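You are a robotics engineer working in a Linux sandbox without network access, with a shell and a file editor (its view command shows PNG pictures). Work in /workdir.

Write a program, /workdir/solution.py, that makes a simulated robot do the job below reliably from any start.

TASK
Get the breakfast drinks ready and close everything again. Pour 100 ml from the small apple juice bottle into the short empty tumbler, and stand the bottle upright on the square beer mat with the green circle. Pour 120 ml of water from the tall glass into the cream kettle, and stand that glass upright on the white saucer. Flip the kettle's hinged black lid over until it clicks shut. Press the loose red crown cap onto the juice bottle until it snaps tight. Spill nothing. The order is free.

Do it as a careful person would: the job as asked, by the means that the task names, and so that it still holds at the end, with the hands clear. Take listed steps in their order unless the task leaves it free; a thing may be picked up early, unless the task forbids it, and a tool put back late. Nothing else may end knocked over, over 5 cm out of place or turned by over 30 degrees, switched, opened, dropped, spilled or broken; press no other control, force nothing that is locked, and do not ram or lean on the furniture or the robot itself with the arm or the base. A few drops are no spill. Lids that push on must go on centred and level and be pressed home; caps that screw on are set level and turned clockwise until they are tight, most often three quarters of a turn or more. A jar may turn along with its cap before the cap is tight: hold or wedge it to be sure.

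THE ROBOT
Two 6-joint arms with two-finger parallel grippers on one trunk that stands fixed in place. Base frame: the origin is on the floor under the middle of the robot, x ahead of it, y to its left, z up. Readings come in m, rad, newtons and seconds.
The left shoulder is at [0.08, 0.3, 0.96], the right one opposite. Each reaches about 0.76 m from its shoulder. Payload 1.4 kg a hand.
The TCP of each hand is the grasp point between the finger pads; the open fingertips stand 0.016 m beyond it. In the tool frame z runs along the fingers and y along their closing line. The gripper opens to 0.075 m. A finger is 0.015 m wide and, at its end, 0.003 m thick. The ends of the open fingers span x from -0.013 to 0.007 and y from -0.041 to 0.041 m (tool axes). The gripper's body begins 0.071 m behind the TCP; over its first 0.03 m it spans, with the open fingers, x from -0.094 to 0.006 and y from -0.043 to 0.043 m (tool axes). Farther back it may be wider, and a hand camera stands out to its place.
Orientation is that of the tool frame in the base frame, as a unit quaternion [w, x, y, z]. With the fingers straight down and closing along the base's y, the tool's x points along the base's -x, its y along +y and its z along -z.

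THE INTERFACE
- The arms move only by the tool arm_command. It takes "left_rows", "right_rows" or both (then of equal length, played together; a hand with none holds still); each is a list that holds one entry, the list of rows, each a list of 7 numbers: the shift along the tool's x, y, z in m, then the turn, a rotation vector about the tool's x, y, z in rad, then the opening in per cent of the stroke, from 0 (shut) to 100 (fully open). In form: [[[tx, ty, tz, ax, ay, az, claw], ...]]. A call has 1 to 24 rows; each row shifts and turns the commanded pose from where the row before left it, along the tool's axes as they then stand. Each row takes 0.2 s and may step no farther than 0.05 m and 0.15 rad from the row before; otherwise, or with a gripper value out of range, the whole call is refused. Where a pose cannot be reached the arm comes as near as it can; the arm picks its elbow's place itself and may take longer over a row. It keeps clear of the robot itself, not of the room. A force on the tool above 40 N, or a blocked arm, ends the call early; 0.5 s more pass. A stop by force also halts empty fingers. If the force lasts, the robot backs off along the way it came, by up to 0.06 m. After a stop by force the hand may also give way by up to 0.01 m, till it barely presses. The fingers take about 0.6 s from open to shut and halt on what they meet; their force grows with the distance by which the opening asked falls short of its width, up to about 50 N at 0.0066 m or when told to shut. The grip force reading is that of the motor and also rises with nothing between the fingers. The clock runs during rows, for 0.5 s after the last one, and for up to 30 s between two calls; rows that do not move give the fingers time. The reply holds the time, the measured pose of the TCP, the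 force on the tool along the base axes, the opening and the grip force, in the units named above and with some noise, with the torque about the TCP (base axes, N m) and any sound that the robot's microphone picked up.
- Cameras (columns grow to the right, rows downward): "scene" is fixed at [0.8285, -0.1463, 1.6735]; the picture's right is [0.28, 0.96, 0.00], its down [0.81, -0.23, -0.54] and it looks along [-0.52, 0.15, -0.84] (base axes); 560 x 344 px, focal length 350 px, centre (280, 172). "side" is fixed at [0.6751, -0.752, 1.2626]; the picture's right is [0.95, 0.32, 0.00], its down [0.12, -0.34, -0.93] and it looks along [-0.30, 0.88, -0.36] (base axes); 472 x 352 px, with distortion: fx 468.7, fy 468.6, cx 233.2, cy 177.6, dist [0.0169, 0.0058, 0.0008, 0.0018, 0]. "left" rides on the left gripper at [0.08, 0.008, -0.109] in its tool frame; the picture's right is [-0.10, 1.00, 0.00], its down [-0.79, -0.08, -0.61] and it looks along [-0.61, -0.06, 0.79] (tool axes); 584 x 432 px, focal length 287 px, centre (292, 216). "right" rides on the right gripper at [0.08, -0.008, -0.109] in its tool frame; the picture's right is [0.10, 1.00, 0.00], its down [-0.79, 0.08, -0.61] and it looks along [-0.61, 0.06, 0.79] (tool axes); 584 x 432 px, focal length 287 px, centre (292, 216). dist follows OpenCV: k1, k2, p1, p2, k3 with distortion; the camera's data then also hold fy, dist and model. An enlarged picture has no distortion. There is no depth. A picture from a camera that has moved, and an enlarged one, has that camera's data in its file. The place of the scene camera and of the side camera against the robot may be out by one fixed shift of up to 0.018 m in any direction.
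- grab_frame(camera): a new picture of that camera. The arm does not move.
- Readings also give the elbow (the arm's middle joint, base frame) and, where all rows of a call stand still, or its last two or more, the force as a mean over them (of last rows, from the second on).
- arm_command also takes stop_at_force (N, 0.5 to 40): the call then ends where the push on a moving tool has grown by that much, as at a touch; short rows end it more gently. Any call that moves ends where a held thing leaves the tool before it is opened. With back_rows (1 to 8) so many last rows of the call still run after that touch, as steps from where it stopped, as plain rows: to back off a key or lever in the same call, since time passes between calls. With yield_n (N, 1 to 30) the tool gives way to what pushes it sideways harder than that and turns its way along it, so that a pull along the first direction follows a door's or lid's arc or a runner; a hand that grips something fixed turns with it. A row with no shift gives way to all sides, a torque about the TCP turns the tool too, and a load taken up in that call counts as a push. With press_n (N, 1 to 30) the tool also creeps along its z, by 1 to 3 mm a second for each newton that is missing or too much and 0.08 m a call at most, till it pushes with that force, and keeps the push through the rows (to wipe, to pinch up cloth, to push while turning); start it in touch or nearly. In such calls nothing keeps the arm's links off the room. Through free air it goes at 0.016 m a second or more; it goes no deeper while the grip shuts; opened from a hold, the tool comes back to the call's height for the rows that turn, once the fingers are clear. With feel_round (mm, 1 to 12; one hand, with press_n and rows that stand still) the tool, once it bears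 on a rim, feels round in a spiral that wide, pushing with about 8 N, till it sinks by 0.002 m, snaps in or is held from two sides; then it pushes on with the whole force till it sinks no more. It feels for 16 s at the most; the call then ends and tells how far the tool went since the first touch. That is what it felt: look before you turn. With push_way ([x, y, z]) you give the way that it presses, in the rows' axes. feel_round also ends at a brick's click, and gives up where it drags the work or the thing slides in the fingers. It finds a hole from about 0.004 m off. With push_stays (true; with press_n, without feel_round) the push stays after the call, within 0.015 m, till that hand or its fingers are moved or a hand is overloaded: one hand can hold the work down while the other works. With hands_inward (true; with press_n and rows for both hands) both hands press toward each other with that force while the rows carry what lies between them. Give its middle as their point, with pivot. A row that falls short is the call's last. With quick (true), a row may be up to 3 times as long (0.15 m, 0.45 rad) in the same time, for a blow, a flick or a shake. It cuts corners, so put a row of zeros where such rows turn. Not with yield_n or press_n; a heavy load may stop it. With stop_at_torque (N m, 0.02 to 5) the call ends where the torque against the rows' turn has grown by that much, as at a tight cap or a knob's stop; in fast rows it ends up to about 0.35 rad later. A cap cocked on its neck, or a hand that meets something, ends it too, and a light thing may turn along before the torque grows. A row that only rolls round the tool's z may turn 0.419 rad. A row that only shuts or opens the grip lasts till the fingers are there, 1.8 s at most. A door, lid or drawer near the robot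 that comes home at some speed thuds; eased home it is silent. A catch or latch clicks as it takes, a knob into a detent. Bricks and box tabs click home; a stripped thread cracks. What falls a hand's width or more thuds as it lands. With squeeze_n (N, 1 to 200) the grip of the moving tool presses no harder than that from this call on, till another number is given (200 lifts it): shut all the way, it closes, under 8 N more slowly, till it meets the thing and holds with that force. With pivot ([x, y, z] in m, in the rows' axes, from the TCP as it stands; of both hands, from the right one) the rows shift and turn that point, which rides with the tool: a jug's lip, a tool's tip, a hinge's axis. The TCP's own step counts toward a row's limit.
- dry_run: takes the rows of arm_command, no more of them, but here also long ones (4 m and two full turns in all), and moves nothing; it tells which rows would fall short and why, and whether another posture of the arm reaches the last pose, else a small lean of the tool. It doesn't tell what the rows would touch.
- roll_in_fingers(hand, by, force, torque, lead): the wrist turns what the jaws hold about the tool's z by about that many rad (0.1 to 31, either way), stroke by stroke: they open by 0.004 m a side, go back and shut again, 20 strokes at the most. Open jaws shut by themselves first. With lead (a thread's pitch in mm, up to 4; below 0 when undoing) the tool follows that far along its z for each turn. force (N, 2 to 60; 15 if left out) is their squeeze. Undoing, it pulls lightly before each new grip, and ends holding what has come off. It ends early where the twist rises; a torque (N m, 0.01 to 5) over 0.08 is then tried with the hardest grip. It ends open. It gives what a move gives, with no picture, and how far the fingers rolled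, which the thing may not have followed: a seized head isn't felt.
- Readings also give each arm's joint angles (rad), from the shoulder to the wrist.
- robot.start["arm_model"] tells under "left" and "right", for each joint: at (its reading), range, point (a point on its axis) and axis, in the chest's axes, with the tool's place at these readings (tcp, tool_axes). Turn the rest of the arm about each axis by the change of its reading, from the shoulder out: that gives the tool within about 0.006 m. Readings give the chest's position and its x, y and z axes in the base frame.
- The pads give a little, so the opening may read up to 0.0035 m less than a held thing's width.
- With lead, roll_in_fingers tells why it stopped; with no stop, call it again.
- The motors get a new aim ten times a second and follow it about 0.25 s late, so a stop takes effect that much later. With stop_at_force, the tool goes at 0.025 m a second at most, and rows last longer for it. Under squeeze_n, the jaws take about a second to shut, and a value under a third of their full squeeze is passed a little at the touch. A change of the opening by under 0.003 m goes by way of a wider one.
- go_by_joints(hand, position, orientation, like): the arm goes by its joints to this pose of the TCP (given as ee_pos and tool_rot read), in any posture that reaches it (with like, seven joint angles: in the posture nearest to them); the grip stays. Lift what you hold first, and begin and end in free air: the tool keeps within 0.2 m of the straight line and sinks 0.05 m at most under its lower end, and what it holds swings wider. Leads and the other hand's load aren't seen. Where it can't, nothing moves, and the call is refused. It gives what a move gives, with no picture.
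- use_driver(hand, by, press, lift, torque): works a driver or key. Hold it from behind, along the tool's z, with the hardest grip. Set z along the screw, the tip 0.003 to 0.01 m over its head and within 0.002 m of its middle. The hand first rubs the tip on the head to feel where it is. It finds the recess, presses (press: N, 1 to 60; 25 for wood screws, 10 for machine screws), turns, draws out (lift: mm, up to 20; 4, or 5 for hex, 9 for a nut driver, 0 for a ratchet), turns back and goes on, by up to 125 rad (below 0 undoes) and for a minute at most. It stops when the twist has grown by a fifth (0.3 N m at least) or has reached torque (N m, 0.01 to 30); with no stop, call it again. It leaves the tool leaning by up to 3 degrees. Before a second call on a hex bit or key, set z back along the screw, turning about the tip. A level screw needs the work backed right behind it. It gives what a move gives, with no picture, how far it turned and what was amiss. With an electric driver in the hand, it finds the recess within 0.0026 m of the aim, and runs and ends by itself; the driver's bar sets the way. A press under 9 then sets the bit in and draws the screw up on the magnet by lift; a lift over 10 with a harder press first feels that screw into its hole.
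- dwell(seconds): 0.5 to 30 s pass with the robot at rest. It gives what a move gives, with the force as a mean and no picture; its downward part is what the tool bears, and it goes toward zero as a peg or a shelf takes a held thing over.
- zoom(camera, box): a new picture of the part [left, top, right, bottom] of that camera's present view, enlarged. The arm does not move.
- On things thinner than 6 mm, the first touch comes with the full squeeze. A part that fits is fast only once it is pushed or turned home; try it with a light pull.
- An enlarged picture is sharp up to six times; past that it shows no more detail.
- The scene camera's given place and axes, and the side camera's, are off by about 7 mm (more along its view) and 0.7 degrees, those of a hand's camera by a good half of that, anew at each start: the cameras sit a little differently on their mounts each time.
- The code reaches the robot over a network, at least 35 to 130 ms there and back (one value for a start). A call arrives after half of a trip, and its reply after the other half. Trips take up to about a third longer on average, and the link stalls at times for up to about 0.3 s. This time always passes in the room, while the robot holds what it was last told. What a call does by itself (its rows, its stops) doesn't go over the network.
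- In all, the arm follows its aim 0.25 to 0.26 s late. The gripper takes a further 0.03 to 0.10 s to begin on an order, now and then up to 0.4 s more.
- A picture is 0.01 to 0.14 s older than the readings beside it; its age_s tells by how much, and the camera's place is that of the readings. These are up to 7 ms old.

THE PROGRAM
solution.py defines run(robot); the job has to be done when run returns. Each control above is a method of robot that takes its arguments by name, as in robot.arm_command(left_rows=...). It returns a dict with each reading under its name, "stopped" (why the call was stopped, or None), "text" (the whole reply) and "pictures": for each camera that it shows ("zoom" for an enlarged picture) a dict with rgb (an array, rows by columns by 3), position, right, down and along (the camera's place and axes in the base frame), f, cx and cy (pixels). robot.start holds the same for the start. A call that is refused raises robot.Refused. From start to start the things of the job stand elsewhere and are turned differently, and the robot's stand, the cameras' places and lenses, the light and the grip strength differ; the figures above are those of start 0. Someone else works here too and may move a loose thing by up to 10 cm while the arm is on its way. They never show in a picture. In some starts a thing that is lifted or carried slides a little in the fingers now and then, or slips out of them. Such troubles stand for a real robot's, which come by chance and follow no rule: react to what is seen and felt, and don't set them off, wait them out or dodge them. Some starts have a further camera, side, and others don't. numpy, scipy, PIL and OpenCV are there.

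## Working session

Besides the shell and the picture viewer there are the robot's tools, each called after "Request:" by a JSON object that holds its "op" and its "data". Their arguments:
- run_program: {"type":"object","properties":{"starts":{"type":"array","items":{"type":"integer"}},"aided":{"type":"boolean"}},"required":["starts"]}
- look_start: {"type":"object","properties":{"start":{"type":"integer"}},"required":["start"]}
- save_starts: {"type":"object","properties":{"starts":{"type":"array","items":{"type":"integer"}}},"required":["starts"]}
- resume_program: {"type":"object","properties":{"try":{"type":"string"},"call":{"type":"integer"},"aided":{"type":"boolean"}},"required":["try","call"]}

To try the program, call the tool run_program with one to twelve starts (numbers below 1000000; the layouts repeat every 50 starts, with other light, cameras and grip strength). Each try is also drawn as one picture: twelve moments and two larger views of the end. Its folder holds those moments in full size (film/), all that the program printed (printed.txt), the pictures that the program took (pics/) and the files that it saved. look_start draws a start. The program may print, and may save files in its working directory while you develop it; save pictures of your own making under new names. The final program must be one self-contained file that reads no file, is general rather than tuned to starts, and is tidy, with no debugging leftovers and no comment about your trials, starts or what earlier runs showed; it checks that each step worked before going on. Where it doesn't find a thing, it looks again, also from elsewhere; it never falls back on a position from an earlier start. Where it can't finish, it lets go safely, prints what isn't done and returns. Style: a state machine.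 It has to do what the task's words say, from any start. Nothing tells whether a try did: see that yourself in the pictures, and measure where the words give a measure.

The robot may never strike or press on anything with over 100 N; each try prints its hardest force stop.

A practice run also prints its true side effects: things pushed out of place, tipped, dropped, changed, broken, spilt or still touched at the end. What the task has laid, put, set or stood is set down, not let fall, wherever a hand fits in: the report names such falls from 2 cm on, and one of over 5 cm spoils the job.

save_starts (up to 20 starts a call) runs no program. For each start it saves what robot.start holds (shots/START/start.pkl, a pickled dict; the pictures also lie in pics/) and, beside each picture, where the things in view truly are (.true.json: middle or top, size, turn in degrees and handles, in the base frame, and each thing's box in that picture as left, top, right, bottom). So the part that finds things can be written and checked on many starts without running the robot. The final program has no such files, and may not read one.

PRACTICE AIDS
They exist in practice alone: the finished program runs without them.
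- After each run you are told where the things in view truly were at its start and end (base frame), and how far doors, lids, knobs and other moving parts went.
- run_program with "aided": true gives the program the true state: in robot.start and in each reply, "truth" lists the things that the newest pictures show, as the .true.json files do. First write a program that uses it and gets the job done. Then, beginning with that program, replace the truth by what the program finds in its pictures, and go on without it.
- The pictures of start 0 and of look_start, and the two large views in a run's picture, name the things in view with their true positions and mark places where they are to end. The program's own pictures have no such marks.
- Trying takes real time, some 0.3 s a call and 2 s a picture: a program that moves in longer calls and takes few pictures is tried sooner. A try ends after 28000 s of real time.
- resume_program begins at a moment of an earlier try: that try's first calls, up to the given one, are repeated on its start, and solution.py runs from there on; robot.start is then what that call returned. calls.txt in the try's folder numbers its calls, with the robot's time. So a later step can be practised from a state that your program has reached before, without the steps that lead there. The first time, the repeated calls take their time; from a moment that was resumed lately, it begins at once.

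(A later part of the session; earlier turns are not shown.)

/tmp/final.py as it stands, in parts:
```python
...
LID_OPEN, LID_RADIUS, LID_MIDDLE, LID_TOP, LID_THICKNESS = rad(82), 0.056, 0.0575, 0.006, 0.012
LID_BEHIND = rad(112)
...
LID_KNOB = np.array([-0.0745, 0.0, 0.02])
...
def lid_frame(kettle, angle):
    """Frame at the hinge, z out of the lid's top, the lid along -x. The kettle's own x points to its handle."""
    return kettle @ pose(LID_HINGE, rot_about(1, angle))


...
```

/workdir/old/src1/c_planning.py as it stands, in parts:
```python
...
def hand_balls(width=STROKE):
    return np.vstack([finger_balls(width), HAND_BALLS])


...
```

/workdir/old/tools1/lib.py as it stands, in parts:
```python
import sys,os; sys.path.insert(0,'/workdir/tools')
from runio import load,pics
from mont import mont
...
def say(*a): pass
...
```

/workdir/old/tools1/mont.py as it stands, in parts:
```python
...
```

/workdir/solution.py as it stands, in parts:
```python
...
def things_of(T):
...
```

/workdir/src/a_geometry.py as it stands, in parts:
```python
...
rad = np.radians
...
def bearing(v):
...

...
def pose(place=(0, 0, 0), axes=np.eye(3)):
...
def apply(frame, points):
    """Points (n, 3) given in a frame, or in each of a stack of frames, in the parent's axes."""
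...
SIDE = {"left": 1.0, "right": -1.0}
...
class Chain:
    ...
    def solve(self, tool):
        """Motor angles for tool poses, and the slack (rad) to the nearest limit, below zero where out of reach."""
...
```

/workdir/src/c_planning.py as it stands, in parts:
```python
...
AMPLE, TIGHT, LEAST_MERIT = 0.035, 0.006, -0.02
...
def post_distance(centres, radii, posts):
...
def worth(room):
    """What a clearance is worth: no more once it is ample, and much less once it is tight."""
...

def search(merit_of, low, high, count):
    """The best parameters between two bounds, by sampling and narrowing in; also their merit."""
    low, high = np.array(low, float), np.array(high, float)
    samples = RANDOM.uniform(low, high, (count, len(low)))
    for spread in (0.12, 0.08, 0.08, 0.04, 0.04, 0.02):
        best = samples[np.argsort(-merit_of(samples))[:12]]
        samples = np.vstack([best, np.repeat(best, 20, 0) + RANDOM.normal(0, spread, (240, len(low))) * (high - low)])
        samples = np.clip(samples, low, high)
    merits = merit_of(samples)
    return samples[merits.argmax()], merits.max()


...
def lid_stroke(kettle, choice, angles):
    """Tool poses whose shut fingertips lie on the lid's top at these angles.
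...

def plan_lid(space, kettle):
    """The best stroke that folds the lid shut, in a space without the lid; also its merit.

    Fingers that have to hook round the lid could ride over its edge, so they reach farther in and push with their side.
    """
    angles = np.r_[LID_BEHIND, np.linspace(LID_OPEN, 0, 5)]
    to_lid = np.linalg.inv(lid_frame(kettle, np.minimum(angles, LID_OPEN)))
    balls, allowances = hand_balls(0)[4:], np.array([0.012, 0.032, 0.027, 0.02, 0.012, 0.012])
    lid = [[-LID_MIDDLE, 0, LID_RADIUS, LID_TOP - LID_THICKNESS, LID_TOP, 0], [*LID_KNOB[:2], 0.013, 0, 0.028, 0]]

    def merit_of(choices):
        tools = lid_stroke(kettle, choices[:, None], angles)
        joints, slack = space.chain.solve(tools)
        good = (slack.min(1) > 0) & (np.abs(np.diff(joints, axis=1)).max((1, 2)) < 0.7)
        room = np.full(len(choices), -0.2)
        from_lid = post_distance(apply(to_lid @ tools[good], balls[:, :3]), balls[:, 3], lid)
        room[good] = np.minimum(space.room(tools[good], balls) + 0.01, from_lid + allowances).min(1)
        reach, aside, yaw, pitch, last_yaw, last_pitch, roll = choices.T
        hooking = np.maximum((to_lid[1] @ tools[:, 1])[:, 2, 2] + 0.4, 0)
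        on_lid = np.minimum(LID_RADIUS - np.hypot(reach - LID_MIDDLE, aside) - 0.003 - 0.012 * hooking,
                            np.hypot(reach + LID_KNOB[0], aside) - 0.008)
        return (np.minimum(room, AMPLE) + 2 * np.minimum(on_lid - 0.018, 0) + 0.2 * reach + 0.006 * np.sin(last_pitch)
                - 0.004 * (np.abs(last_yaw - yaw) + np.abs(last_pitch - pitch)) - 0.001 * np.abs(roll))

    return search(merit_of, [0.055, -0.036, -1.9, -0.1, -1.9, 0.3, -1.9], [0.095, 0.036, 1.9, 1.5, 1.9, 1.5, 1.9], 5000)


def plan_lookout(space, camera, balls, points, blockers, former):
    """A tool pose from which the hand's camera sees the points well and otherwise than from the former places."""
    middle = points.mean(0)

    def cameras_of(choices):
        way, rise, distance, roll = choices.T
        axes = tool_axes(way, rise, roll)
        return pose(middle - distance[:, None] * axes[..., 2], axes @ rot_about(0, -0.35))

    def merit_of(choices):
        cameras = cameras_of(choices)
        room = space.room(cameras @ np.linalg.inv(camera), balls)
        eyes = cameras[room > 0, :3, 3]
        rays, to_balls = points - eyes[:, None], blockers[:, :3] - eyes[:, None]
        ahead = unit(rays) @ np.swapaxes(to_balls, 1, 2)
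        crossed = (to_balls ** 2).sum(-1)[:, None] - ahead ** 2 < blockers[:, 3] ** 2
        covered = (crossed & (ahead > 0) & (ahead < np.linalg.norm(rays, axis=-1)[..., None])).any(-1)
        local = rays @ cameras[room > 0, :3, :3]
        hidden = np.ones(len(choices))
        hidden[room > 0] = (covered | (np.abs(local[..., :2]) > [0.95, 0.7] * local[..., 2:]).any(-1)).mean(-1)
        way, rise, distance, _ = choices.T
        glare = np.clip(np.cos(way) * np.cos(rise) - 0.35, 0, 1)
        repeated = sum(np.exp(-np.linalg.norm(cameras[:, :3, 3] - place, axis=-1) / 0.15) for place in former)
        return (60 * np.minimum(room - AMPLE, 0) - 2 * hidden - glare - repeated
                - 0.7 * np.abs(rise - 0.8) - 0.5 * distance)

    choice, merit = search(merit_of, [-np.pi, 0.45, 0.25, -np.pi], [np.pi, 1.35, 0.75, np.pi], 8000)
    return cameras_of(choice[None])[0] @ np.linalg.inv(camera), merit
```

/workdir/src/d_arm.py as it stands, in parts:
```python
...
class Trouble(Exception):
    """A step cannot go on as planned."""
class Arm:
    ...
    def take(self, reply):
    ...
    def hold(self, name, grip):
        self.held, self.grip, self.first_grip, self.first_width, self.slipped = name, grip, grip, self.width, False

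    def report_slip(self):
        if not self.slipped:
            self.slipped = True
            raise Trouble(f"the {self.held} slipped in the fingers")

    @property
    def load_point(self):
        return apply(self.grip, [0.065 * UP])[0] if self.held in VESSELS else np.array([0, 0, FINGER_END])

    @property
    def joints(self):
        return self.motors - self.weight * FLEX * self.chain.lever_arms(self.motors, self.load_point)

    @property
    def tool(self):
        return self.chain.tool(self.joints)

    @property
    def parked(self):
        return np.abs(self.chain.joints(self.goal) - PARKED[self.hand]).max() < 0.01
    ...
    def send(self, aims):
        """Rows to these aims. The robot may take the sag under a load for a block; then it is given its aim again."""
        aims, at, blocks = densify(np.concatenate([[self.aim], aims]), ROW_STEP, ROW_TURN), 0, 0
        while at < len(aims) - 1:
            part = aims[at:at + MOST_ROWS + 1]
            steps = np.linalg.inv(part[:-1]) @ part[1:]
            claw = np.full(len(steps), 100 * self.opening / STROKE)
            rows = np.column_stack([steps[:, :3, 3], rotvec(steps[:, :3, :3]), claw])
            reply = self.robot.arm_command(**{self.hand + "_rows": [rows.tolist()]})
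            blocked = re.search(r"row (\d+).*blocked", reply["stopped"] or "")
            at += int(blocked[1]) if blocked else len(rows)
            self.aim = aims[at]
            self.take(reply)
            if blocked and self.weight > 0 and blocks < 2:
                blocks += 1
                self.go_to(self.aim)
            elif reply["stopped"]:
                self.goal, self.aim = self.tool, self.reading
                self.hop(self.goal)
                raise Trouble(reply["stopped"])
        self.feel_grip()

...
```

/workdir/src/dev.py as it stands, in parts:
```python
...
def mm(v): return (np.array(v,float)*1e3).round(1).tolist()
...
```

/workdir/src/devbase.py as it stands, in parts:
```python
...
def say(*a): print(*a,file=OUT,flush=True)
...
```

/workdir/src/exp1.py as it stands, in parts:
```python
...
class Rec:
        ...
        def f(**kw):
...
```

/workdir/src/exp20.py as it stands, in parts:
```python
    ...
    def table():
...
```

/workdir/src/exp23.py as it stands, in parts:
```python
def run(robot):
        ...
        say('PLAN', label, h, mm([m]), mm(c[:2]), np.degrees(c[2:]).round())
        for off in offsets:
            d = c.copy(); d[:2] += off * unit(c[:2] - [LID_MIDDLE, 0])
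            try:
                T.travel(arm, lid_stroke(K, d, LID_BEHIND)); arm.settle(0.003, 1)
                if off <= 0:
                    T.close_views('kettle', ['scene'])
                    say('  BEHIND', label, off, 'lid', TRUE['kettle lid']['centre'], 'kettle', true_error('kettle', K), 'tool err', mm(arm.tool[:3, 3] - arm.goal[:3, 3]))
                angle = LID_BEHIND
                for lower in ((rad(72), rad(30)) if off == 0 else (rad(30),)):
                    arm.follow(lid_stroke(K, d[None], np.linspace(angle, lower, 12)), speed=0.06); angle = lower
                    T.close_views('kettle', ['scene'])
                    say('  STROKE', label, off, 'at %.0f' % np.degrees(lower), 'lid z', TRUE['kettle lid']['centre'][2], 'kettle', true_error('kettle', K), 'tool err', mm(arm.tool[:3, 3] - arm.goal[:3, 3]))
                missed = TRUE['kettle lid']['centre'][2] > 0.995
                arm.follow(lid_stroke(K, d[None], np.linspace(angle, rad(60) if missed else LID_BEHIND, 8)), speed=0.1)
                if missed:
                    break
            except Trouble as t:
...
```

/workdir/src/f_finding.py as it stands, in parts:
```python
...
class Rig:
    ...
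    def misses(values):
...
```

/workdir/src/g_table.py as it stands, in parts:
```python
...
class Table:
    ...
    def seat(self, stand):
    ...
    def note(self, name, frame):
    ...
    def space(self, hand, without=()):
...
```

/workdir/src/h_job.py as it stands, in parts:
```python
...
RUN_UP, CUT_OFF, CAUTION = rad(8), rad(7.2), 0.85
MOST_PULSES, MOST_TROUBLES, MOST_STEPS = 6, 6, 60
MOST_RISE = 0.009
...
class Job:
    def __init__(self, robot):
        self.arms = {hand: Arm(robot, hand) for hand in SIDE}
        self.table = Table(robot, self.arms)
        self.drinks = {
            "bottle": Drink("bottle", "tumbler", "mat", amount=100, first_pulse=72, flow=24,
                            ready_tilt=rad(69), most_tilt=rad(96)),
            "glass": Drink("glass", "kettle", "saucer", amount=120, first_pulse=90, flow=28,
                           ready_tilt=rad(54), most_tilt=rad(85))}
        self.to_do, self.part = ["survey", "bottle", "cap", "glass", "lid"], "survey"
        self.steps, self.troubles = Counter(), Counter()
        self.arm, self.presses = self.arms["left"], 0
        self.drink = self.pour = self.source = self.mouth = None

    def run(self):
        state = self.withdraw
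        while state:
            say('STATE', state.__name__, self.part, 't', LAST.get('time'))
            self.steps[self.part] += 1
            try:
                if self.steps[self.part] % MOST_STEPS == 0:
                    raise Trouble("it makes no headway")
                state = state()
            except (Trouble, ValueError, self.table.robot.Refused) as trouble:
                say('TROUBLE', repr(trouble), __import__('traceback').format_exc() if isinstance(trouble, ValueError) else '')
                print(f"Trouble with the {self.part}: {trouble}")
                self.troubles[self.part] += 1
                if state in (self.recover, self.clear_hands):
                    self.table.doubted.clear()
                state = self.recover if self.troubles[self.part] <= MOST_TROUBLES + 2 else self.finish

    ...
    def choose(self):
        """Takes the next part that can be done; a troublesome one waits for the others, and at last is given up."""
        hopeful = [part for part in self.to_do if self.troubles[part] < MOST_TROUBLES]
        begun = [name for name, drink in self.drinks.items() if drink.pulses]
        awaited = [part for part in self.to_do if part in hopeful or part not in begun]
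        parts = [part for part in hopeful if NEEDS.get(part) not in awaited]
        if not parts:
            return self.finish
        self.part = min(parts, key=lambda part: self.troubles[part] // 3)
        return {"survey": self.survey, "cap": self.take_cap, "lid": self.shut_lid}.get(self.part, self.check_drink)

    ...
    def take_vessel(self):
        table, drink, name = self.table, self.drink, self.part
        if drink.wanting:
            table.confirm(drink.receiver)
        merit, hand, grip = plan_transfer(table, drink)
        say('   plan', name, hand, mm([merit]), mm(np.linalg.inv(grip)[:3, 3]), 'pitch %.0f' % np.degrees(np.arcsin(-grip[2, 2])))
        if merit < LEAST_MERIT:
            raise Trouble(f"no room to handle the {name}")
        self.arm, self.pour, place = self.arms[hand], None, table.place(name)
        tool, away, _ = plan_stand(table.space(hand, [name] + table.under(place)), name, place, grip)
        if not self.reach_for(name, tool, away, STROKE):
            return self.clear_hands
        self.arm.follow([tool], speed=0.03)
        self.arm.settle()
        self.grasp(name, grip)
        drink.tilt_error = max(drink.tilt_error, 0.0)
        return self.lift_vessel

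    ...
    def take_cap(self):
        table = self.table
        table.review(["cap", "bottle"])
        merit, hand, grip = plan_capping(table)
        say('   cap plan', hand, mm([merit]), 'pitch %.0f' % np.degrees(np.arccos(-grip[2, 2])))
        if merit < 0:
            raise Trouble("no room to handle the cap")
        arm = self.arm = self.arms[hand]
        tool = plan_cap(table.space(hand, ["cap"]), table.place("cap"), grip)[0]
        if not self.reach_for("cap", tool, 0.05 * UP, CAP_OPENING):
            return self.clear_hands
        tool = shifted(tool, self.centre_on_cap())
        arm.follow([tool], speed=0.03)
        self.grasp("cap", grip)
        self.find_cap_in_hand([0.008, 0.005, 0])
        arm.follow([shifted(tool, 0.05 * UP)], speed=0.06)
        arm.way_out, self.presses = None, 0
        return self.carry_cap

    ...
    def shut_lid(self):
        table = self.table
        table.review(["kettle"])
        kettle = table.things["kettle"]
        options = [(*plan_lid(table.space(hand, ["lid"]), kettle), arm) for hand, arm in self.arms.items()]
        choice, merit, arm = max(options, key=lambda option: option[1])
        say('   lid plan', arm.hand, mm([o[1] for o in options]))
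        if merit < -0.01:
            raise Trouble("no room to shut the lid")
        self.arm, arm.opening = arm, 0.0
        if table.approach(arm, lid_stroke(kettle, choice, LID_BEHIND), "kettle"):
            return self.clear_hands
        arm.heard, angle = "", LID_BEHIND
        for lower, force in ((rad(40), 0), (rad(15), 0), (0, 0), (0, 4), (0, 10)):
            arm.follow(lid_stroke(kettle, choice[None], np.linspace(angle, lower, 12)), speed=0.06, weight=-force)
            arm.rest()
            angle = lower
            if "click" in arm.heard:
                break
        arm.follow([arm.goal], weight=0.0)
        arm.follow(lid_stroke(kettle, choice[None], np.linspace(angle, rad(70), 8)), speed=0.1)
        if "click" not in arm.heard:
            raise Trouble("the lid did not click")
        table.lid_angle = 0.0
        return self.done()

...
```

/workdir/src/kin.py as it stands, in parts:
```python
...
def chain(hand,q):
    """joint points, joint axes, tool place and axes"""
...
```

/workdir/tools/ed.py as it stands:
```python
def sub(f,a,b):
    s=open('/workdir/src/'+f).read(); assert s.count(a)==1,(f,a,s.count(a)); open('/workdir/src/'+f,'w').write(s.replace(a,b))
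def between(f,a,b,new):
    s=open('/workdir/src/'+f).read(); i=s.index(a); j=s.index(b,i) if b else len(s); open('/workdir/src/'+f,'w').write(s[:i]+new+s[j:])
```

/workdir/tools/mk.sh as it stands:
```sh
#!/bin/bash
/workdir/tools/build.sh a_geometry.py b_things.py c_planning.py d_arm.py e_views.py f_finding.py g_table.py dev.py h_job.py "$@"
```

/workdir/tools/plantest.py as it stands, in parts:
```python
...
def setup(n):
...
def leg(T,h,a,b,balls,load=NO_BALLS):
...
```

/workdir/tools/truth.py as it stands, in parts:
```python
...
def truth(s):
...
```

```bash
cd /workdir; P=runs/067_start44/pics; Q=runs/069_start44/pics; python3 tools/mont.py view/m.png 3 1.0 $P/164_zoom.png $P/187_zoom.png $P/212_zoom.png $Q/047_zoom.png $Q/049_zoom.png $Q/052_zoom.png
```

```text
(no output)
```

View /workdir/view/m.png

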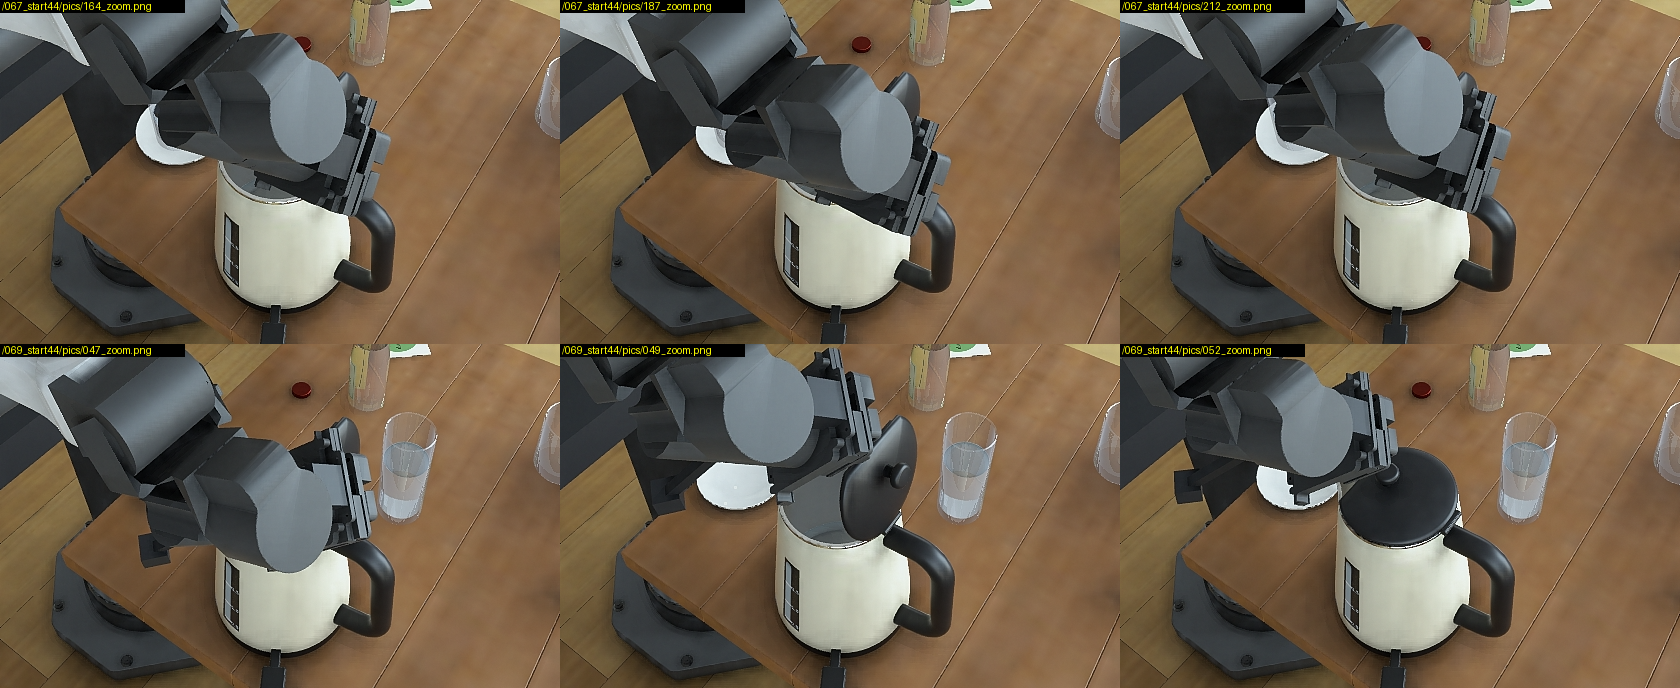

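```bash
cd /workdir; export OMP_NUM_THREADS=1; grep -h "REPLY go_by_joints stopped" runs/06[1-6]_*/out.txt | cut -c1-120 | sed 's/^\[[0-9]*\]//' | sort | uniq -c; cat > /tmp/e3.py <<'E'
exec(open('tools/ed.py').read())
s=open('src/c_planning.py').read()
a=s.index('def plan_lid('); b=s.index('def plan_lookout')
new='''def plan_lid(space, kettle, misses=0):
    """The best stroke that folds the lid shut, in a space without the lid; also its merit.

    The fingers reach the farther in from the lid's edge the more they have to hook round it, and after a miss.
    """
    angles = np.r_[LID_BEHIND, np.linspace(LID_OPEN, 0, 5)]
    to_lid = np.linalg.inv(lid_frame(kettle, np.minimum(angles, LID_OPEN)))
    balls, allowances = hand_balls(0)[4:], np.array([0.014, 0.035, 0.035, 0.025, 0.015, 0.012])
    lid = [[-LID_MIDDLE, 0, LID_RADIUS, LID_TOP - LID_THICKNESS, LID_TOP, 0], [*LID_KNOB[:2], 0.013, 0, 0.028, 0]]

    def merit_of(choices):
        tools = lid_stroke(kettle, choices[:, None], angles)
        joints, slack = space.chain.solve(tools)
        good = (slack.min(1) > 0) & (np.abs(np.diff(joints, axis=1)).max((1, 2)) < 0.7)
        room = np.full(len(choices), -0.2)
        from_lid = post_distance(apply(to_lid @ tools[good], balls[:, :3]), balls[:, 3], lid)
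        room[good] = np.minimum(space.room(tools[good], balls) + 0.01, from_lid + allowances).min(1)
        reach, aside, yaw, pitch, last_yaw, last_pitch, roll = choices.T
        hooking = np.maximum((to_lid[1] @ tools[:, 1])[:, 2, 2] + 0.4, 0)
        depth = 0.025 + 0.007 * hooking + 0.004 * min(misses, 2)
        amiss = np.maximum(np.hypot(reach - LID_MIDDLE, aside) + depth - LID_RADIUS,
                           0.026 - np.hypot(reach + LID_KNOB[0], aside))
        return (np.minimum(room, AMPLE) + 0.2 * np.minimum(slack.min(1) - 0.08, 0) - 2 * np.maximum(amiss, 0)
                + 0.1 * reach + 0.006 * np.sin(last_pitch)
                - 0.004 * (np.abs(last_yaw - yaw) + np.abs(last_pitch - pitch)) - 0.001 * np.abs(roll))

    low, high = [0.05, -0.036, -1.9, -0.1, -1.9, 0.3, -1.9], [0.09, 0.036, 1.9, 1.5, 1.9, 1.5, 1.9]
    return search(merit_of, low, high, 5000, rounds=3)


'''
open('src/c_planning.py','w').write(s[:a]+new+s[b:])
sub('c_planning.py','def search(merit_of, low, high, count):','def search(merit_of, low, high, count, rounds=1):')
sub('c_planning.py','for spread in (0.12, 0.08, 0.08, 0.04, 0.04, 0.02):','for spread in np.repeat([0.12, 0.08, 0.08, 0.04, 0.04, 0.02], rounds):')
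sub('d_arm.py','''        self.aim = aim
        self.take(reply)
''','''        self.take(reply)
        self.aim = self.reading if reply["stopped"] else aim
''')
sub('h_job.py','''        options = [(*plan_lid(table.space(hand, ["lid"]), kettle), arm) for hand, arm in self.arms.items()]
        choice, merit, arm = max(options, key=lambda option: option[1])
''','''        options = [(*plan_lid(table.space(hand, ["lid"]), kettle, self.misses[hand]), arm)
                   for hand, arm in self.arms.items()]
        choice, merit, arm = max(options, key=lambda option: option[1] - 0.004 * self.misses[option[2].hand])
''')
sub('h_job.py',"say('   lid plan', arm.hand, mm([o[1] for o in options]))","say('   lid plan', arm.hand, mm([o[1] for o in options]), mm(choice[:2]), np.degrees(choice[2:]).round())")
sub('h_job.py','''        if merit < -0.01:
            raise Trouble("no room to shut the lid")
        self.arm, arm.opening = arm, 0.0
''','''        if merit < self.least_merit:
            raise Trouble("no room to shut the lid")
        self.arm, arm.opening, arm.heard = arm, 0.0, ""
''')
sub('h_job.py','        arm.heard, angle = "", LID_BEHIND\n','        angle = LID_BEHIND\n')
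sub('h_job.py','''            raise Trouble("the lid did not click")''','''            self.misses[arm.hand] += 1
            raise Trouble("the lid did not click")''')
sub('h_job.py','self.steps, self.troubles = Counter(), Counter()','self.steps, self.troubles, self.misses = Counter(), Counter(), Counter()')
sub('h_job.py','''    def run(self):
        state = self.withdraw''','''    @property
    def least_merit(self):
        """The least that a plan must be worth; a part that has waited for the others may go ahead with less room."""
        return LEAST_MERIT * (1 + self.troubles[self.part] // PATIENCE)

    def run(self):
        state = self.withdraw''')
sub('h_job.py','MOST_PULSES, MOST_TROUBLES, MOST_STEPS = 6, 6, 60','MOST_PULSES, MOST_TROUBLES, MOST_STEPS, PATIENCE = 6, 6, 60, 3')
sub('h_job.py','self.troubles[part] // 3)','self.troubles[part] // PATIENCE)')
sub('h_job.py','''        if merit < LEAST_MERIT:
            raise Trouble(f"no room to handle the {name}")''','''        if merit < self.least_merit:
            raise Trouble(f"no room to handle the {name}")''')
sub('h_job.py','''        if merit < 0:
            raise Trouble("no room to handle the cap")''','''        if worth(merit) < self.least_merit:
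            raise Trouble("no room to handle the cap")''')
sub('h_job.py','''        if merit < 0:
            raise Trouble("no room to set the cap on")''','''        if worth(merit) < self.least_merit:
            raise Trouble("no room to set the cap on")''')
E
python3 /tmp/e3.py; cat > /tmp/l3.py <<'E'
import sys; A=sys.argv[1:]; sys.argv=['x']
__name__='x'
exec(open('/workdir/tools/plantest.py').read())
for n in range(int(A[0]),47,2):
    J,T=setup(n); T.note('glass',pose(T.seat('saucer')))
    K=T.things['kettle']; yaw=np.degrees(bearing(K[:3,0])); t0=time.time()
    c,m,h=max([(*plan_lid(T.space(h,['lid']),K),h) for h in SIDE],key=lambda x:x[1]); an=rad([82,40])
    t=lid_stroke(K,c[None],an); f=np.degrees(np.arcsin((t[:,:3,2]*lid_frame(K,an)[:,:3,2]).sum(-1))); B=lid_stroke(K,c,LID_BEHIND)
    print('%2d yaw %4.0f %s m %4.1f reach %2.0f aside %3.0f in %2.0f away %s %s slack %.2f appr %s %.1fs'%(n,yaw,h[0],m*1e3,c[0]*1e3,c[1]*1e3,1e3*(LID_RADIUS-np.hypot(c[0]-LID_MIDDLE,c[1])),f.round(),np.degrees(c[2:]).round(),J.arms[h].chain.solve(B)[1],leg(T,h,J.arms[h].goal,B,hand_balls(0)),time.time()-t0),flush=True)
E
(python3 /tmp/l3.py 0 > /tmp/pa.txt & python3 /tmp/l3.py 1 > /tmp/pb.txt; wait); sort -n /tmp/pa.txt /tmp/pb.txt
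```

```text
 0 yaw -166 r m 45.5 reach 63 aside  30 in 26 away [-30. -59.] [62. 54. 67. 53. -2.] slack 0.39 appr 23 1.4s
 1 yaw   23 l m 38.5 reach 66 aside  26 in 29 away [ -1. -23.] [-65.  24. -59.  45. -19.] slack 0.13 appr 15 1.0s
 2 yaw   80 l m 38.6 reach 67 aside  27 in 27 away [-29. -44.] [-39.  32. -40.  37.   0.] slack 0.51 appr 23 1.0s
 3 yaw -176 r m 45.8 reach 63 aside  30 in 26 away [-31. -59.] [55. 50. 55. 54. -4.] slack 0.72 appr 23 1.3s
 4 yaw  -94 r m 45.6 reach 64 aside -30 in 26 away [-28. -56.] [32. 51. 30. 52. -1.] slack 0.41 appr 24 1.1s
 5 yaw  128 r m 45.6 reach 64 aside  30 in 25 away [-28. -54.] [ 5. 46.  4. 53.  1.] slack 0.80 appr 23 1.3s
 6 yaw  112 r m 45.3 reach 65 aside  30 in 25 away [-22. -46.] [-0. 39. -1. 53.  0.] slack 0.52 appr 22 1.2s
 7 yaw -174 r m 45.0 reach 57 aside  30 in 26 away [-37. -69.] [41. 53. 39. 53.  1.] slack 0.67 appr 21 1.1s
 8 yaw   90 r m 44.8 reach 66 aside  30 in 25 away [-21. -44.] [-20.  32. -20.  55.   0.] slack 0.25 appr 22 1.2s
 9 yaw   -3 r m 15.7 reach 68 aside -24 in 29 away [21. -1.] [ 65.   5.  55.  38. -53.] slack 0.10 appr -2 0.6s
10 yaw    1 r m 29.1 reach 66 aside -25 in 30 away [17. -6.] [73.  2. 62. 50. 41.] slack 0.11 appr 7 0.9s
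11 yaw  -11 r m 35.3 reach 67 aside -25 in 29 away [ 13. -17.] [64. 13. 65. 54. 54.] slack 0.14 appr 12 1.0s
12 yaw   -8 r m 29.7 reach 65 aside -24 in 31 away [18. -7.] [63.  3. 54. 51. 52.] slack 0.14 appr 8 0.7s
13 yaw   -8 r m 36.2 reach 66 aside -25 in 29 away [  6. -16.] [75.  6. 71. 49. 28.] slack 0.12 appr 13 0.9s
14 yaw   32 l m 40.4 reach 70 aside  26 in 27 away [-10. -30.] [-65.  26. -62.  45.  -9.] slack 0.11 appr 21 1.0s
15 yaw  -17 r m 28.4 reach 66 aside -25 in 30 away [10. -7.] [63. -2. 53. 42. -3.] slack 0.08 appr 7 0.5s
16 yaw  179 r m 45.6 reach 58 aside  30 in 26 away [-34. -64.] [42. 52. 42. 53.  1.] slack 0.75 appr 21 1.1s
17 yaw   -9 r m 34.5 reach 66 aside -25 in 30 away [ 13. -17.] [66. 10. 66. 57. 55.] slack 0.14 appr 12 0.9s
18 yaw -158 r m 41.7 reach 51 aside -29 in 26 away [-55. -84.] [22. 43. 23. 46. -1.] slack 1.05 appr 18 1.0s
19 yaw  -14 r m 38.5 reach 65 aside -27 in 28 away [  4. -22.] [70. 15. 71. 52. 41.] slack 0.16 appr 16 1.0s
20 yaw -103 r m 44.0 reach 59 aside -31 in 25 away [-27. -52.] [17. 46. 18. 49. -1.] slack 0.72 appr 20 1.0s
21 yaw   -4 r m 29.1 reach 65 aside -24 in 31 away [24. -9.] [60. 12. 56. 51. 70.] slack 0.11 appr 6 0.8s
22 yaw    1 r m 27.8 reach 71 aside -25 in 28 away [18. -7.] [73.  4. 72. 44. 37.] slack 0.10 appr 9 0.9s
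23 yaw  171 r m 45.6 reach 60 aside  31 in 25 away [-32. -62.] [37. 53. 36. 53.  1.] slack 0.71 appr 22 1.1s
24 yaw   41 l m 44.6 reach 67 aside  30 in 25 away [-23. -44.] [-72.  33. -70.  52.  -0.] slack 0.58 appr 23 1.2s
25 yaw   -8 r m 36.5 reach 69 aside -25 in 28 away [  8. -17.] [72.  9. 73. 51. 35.] slack 0.10 appr 14 0.9s
26 yaw  176 r m 45.9 reach 63 aside  30 in 26 away [-29. -57.] [49. 51. 50. 54.  0.] slack 0.60 appr 23 1.2s
27 yaw  131 r m 45.8 reach 63 aside  30 in 26 away [-30. -58.] [ 3. 49.  3. 54. -2.] slack 0.79 appr 23 1.2s
28 yaw  -27 r m 40.1 reach 68 aside -26 in 28 away [ -4. -27.] [66. 12. 67. 53. 13.] slack 0.18 appr 18 0.9s
29 yaw  176 r m 45.7 reach 60 aside  31 in 25 away [-32. -63.] [40. 54. 41. 54.  3.] slack 0.69 appr 22 1.1s
30 yaw  -16 r m 38.7 reach 67 aside -26 in 28 away [  0. -23.] [72. 10. 71. 53.  9.] slack 0.12 appr 14 0.9s
31 yaw -177 r m 45.6 reach 62 aside  31 in 25 away [-28. -57.] [58. 50. 56. 54.  3.] slack 0.70 appr 22 1.3s
32 yaw  -78 r m 45.9 reach 64 aside -30 in 25 away [-29. -57.] [50. 51. 48. 53. -3.] slack 0.25 appr 24 1.1s
33 yaw  -57 r m 39.5 reach 68 aside -26 in 28 away [ -2. -25.] [32. 25. 32. 44. 14.] slack 0.31 appr 16 0.5s
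34 yaw -178 r m 44.8 reach 54 aside  30 in 26 away [-40. -71.] [32. 51. 31. 53.  3.] slack 0.82 appr 19 1.1s
35 yaw  167 r m 45.7 reach 59 aside  30 in 26 away [-31. -61.] [34. 54. 34. 55. -0.] slack 0.72 appr 21 1.1s
36 yaw  -96 r m 45.5 reach 60 aside -30 in 26 away [-32. -59.] [34. 49. 35. 55.  1.] slack 0.76 appr 22 1.2s
37 yaw   -2 r m 35.1 reach 69 aside -25 in 29 away [ 13. -17.] [74. 10. 76. 55. 49.] slack 0.13 appr 13 0.9s
38 yaw  171 r m 46.0 reach 63 aside  30 in 25 away [-30. -59.] [42. 52. 42. 54. -2.] slack 0.77 appr 23 1.2s
39 yaw   89 r m 45.7 reach 63 aside  30 in 26 away [-31. -58.] [-39.  48. -40.  54.   1.] slack 0.19 appr 23 1.1s
40 yaw  103 r m 45.4 reach 66 aside  29 in 25 away [-23. -50.] [-12.  44. -15.  52.  -2.] slack 0.16 appr 23 1.5s
41 yaw  -70 r m 45.7 reach 64 aside -30 in 25 away [-30. -56.] [57. 47. 56. 53.  2.] slack 0.30 appr 23 1.0s
42 yaw   98 r m 45.7 reach 61 aside  30 in 25 away [-31. -60.] [-33.  52. -34.  54.  -6.] slack 0.36 appr 22 1.6s
43 yaw   -6 r m 38.0 reach 68 aside -25 in 29 away [ 10. -29.] [57. 50. 55. 64. 95.] slack 0.15 appr 13 1.1s
44 yaw    1 r m 34.0 reach 65 aside -24 in 30 away [ 17. -19.] [71. 13. 70. 65. 80.] slack 0.11 appr 12 1.1s
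45 yaw   89 r m 44.5 reach 63 aside  30 in 26 away [-21. -44.] [-22.  34. -22.  54.  -7.] slack 0.26 appr 21 1.2s
46 yaw  -82 r m 45.7 reach 67 aside -30 in 25 away [-25. -51.] [37. 48. 33. 53.  4.] slack 0.19 appr 24 1.2s
```

```bash
cd /workdir; export OMP_NUM_THREADS=1; (python3 tools/fuzz.py a '[(39,0,0),(34,2,0)]' > /tmp/pa.txt 2>&1 & python3 tools/fuzz.py b '[(34,3,0),(45,2,0)]' > /tmp/pb.txt 2>&1; wait); cat /tmp/pa.txt /tmp/pb.txt; python3 - <<'E'
exec(open('/workdir/tools/lib.py').read())
print({k:(f[:2,3]*1e3).round().tolist() for k,f in things_of(truth(34)).items()})
E
tools/mk.sh; python3 -c "import ast;ast.parse(open('/workdir/solution.py').read())"; cp -r src old/src_070; nohup nice -n 19 python3 tools/fuzz.py c '[(n,s,1) for s in (2,3) for n in range(47)]' > /tmp/pc.txt 2>&1 &
```

```text
39/0 | bl p21 24 33 24 g 49 [50 31 31 25] | cl p12 35 35 [37 37 34] | gr p10 27 31 29 g 59 [39 32 51 36] | lr 45 [21 43]  16s
34/2 | bl p21 -27 35 23 g 50 [38 24 51 39] | cl p 0  3 20 [5 5 30] | gr p15 30 21 23 g146 [31 32 32 36] | lr 45 [19 37]  29s
34/3 | bl p21  9 34 23 g 52 [40 28 49 32] | cl p 0 -0 11 [7 7 24] | gr p15 30 22 22 g146 [35 28 28 34] | lr 45 [21 41]  27s
45/2 | bl p21 25 33 21 g 52 [38 24 24 39] | cl p 0 12  3 [26 7 11] | gr p10 32 30 26 g 64 [32 36 41 37] | lr 45 [23 47]  14s
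{'bottle': [599.0, 41.0], 'tumbler': [533.0, 316.0], 'mat': [392.0, 234.0], 'cap': [350.0, 110.0], 'glass': [362.0, 33.0], 'kettle': [626.0, -94.0], 'saucer': [319.0, -184.0]}
```

```bash
cd /workdir; export OMP_NUM_THREADS=1; pkill -f tools/fuzz.py; python3 - <<'E'
exec(open('tools/ed.py').read())
sub('h_job.py','["survey", "bottle", "cap", "glass", "lid"]','["survey", "bottle", "glass", "lid", "cap"]')
E
(python3 tools/fuzz.py a '[(34,2,0)]' > /tmp/pa.txt 2>&1 & python3 tools/fuzz.py b '[(45,2,0),(33,1,1)]' > /tmp/pb.txt 2>&1; wait); cat /tmp/pa.txt /tmp/pb.txt
tools/mk.sh; python3 -c "import ast;ast.parse(open('/workdir/solution.py').read())"; rm -r old/src_070; cp -r src old/src_070
```

```text
34/2 | gr p15 30 21 23 g148 [32 25 25 36] | lr 45 [20 39] | bl p21 -27 35 23 g 52 [43 24 58 39] | cl p12 35 35 [36 38 34]  33s
45/2 | bl p21 25 33 21 g 52 [38 24 24 39] | gr p10 32 30 26 g 76 [32 36 31 37] | lr 45 [22 46] | cl p12 35 35 [40 32 34]  15s
33/1 | gr p10 34 27 31 g 58 [34 25 25 40] | lr 40 [19 49] | bl p21 25 33 23 g 50 [41 45 54 30] | cl p12 35 35 [40 39 34]  glass[-73.   9.] 15s
```

```bash
cd /workdir; export OMP_NUM_THREADS=1; nohup nice -n 19 python3 tools/fuzz.py c '[(n,s,1) for s in (2,3) for n in range(47)]' > /tmp/pc.txt 2>&1 &
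echo started
```

```text
started
```

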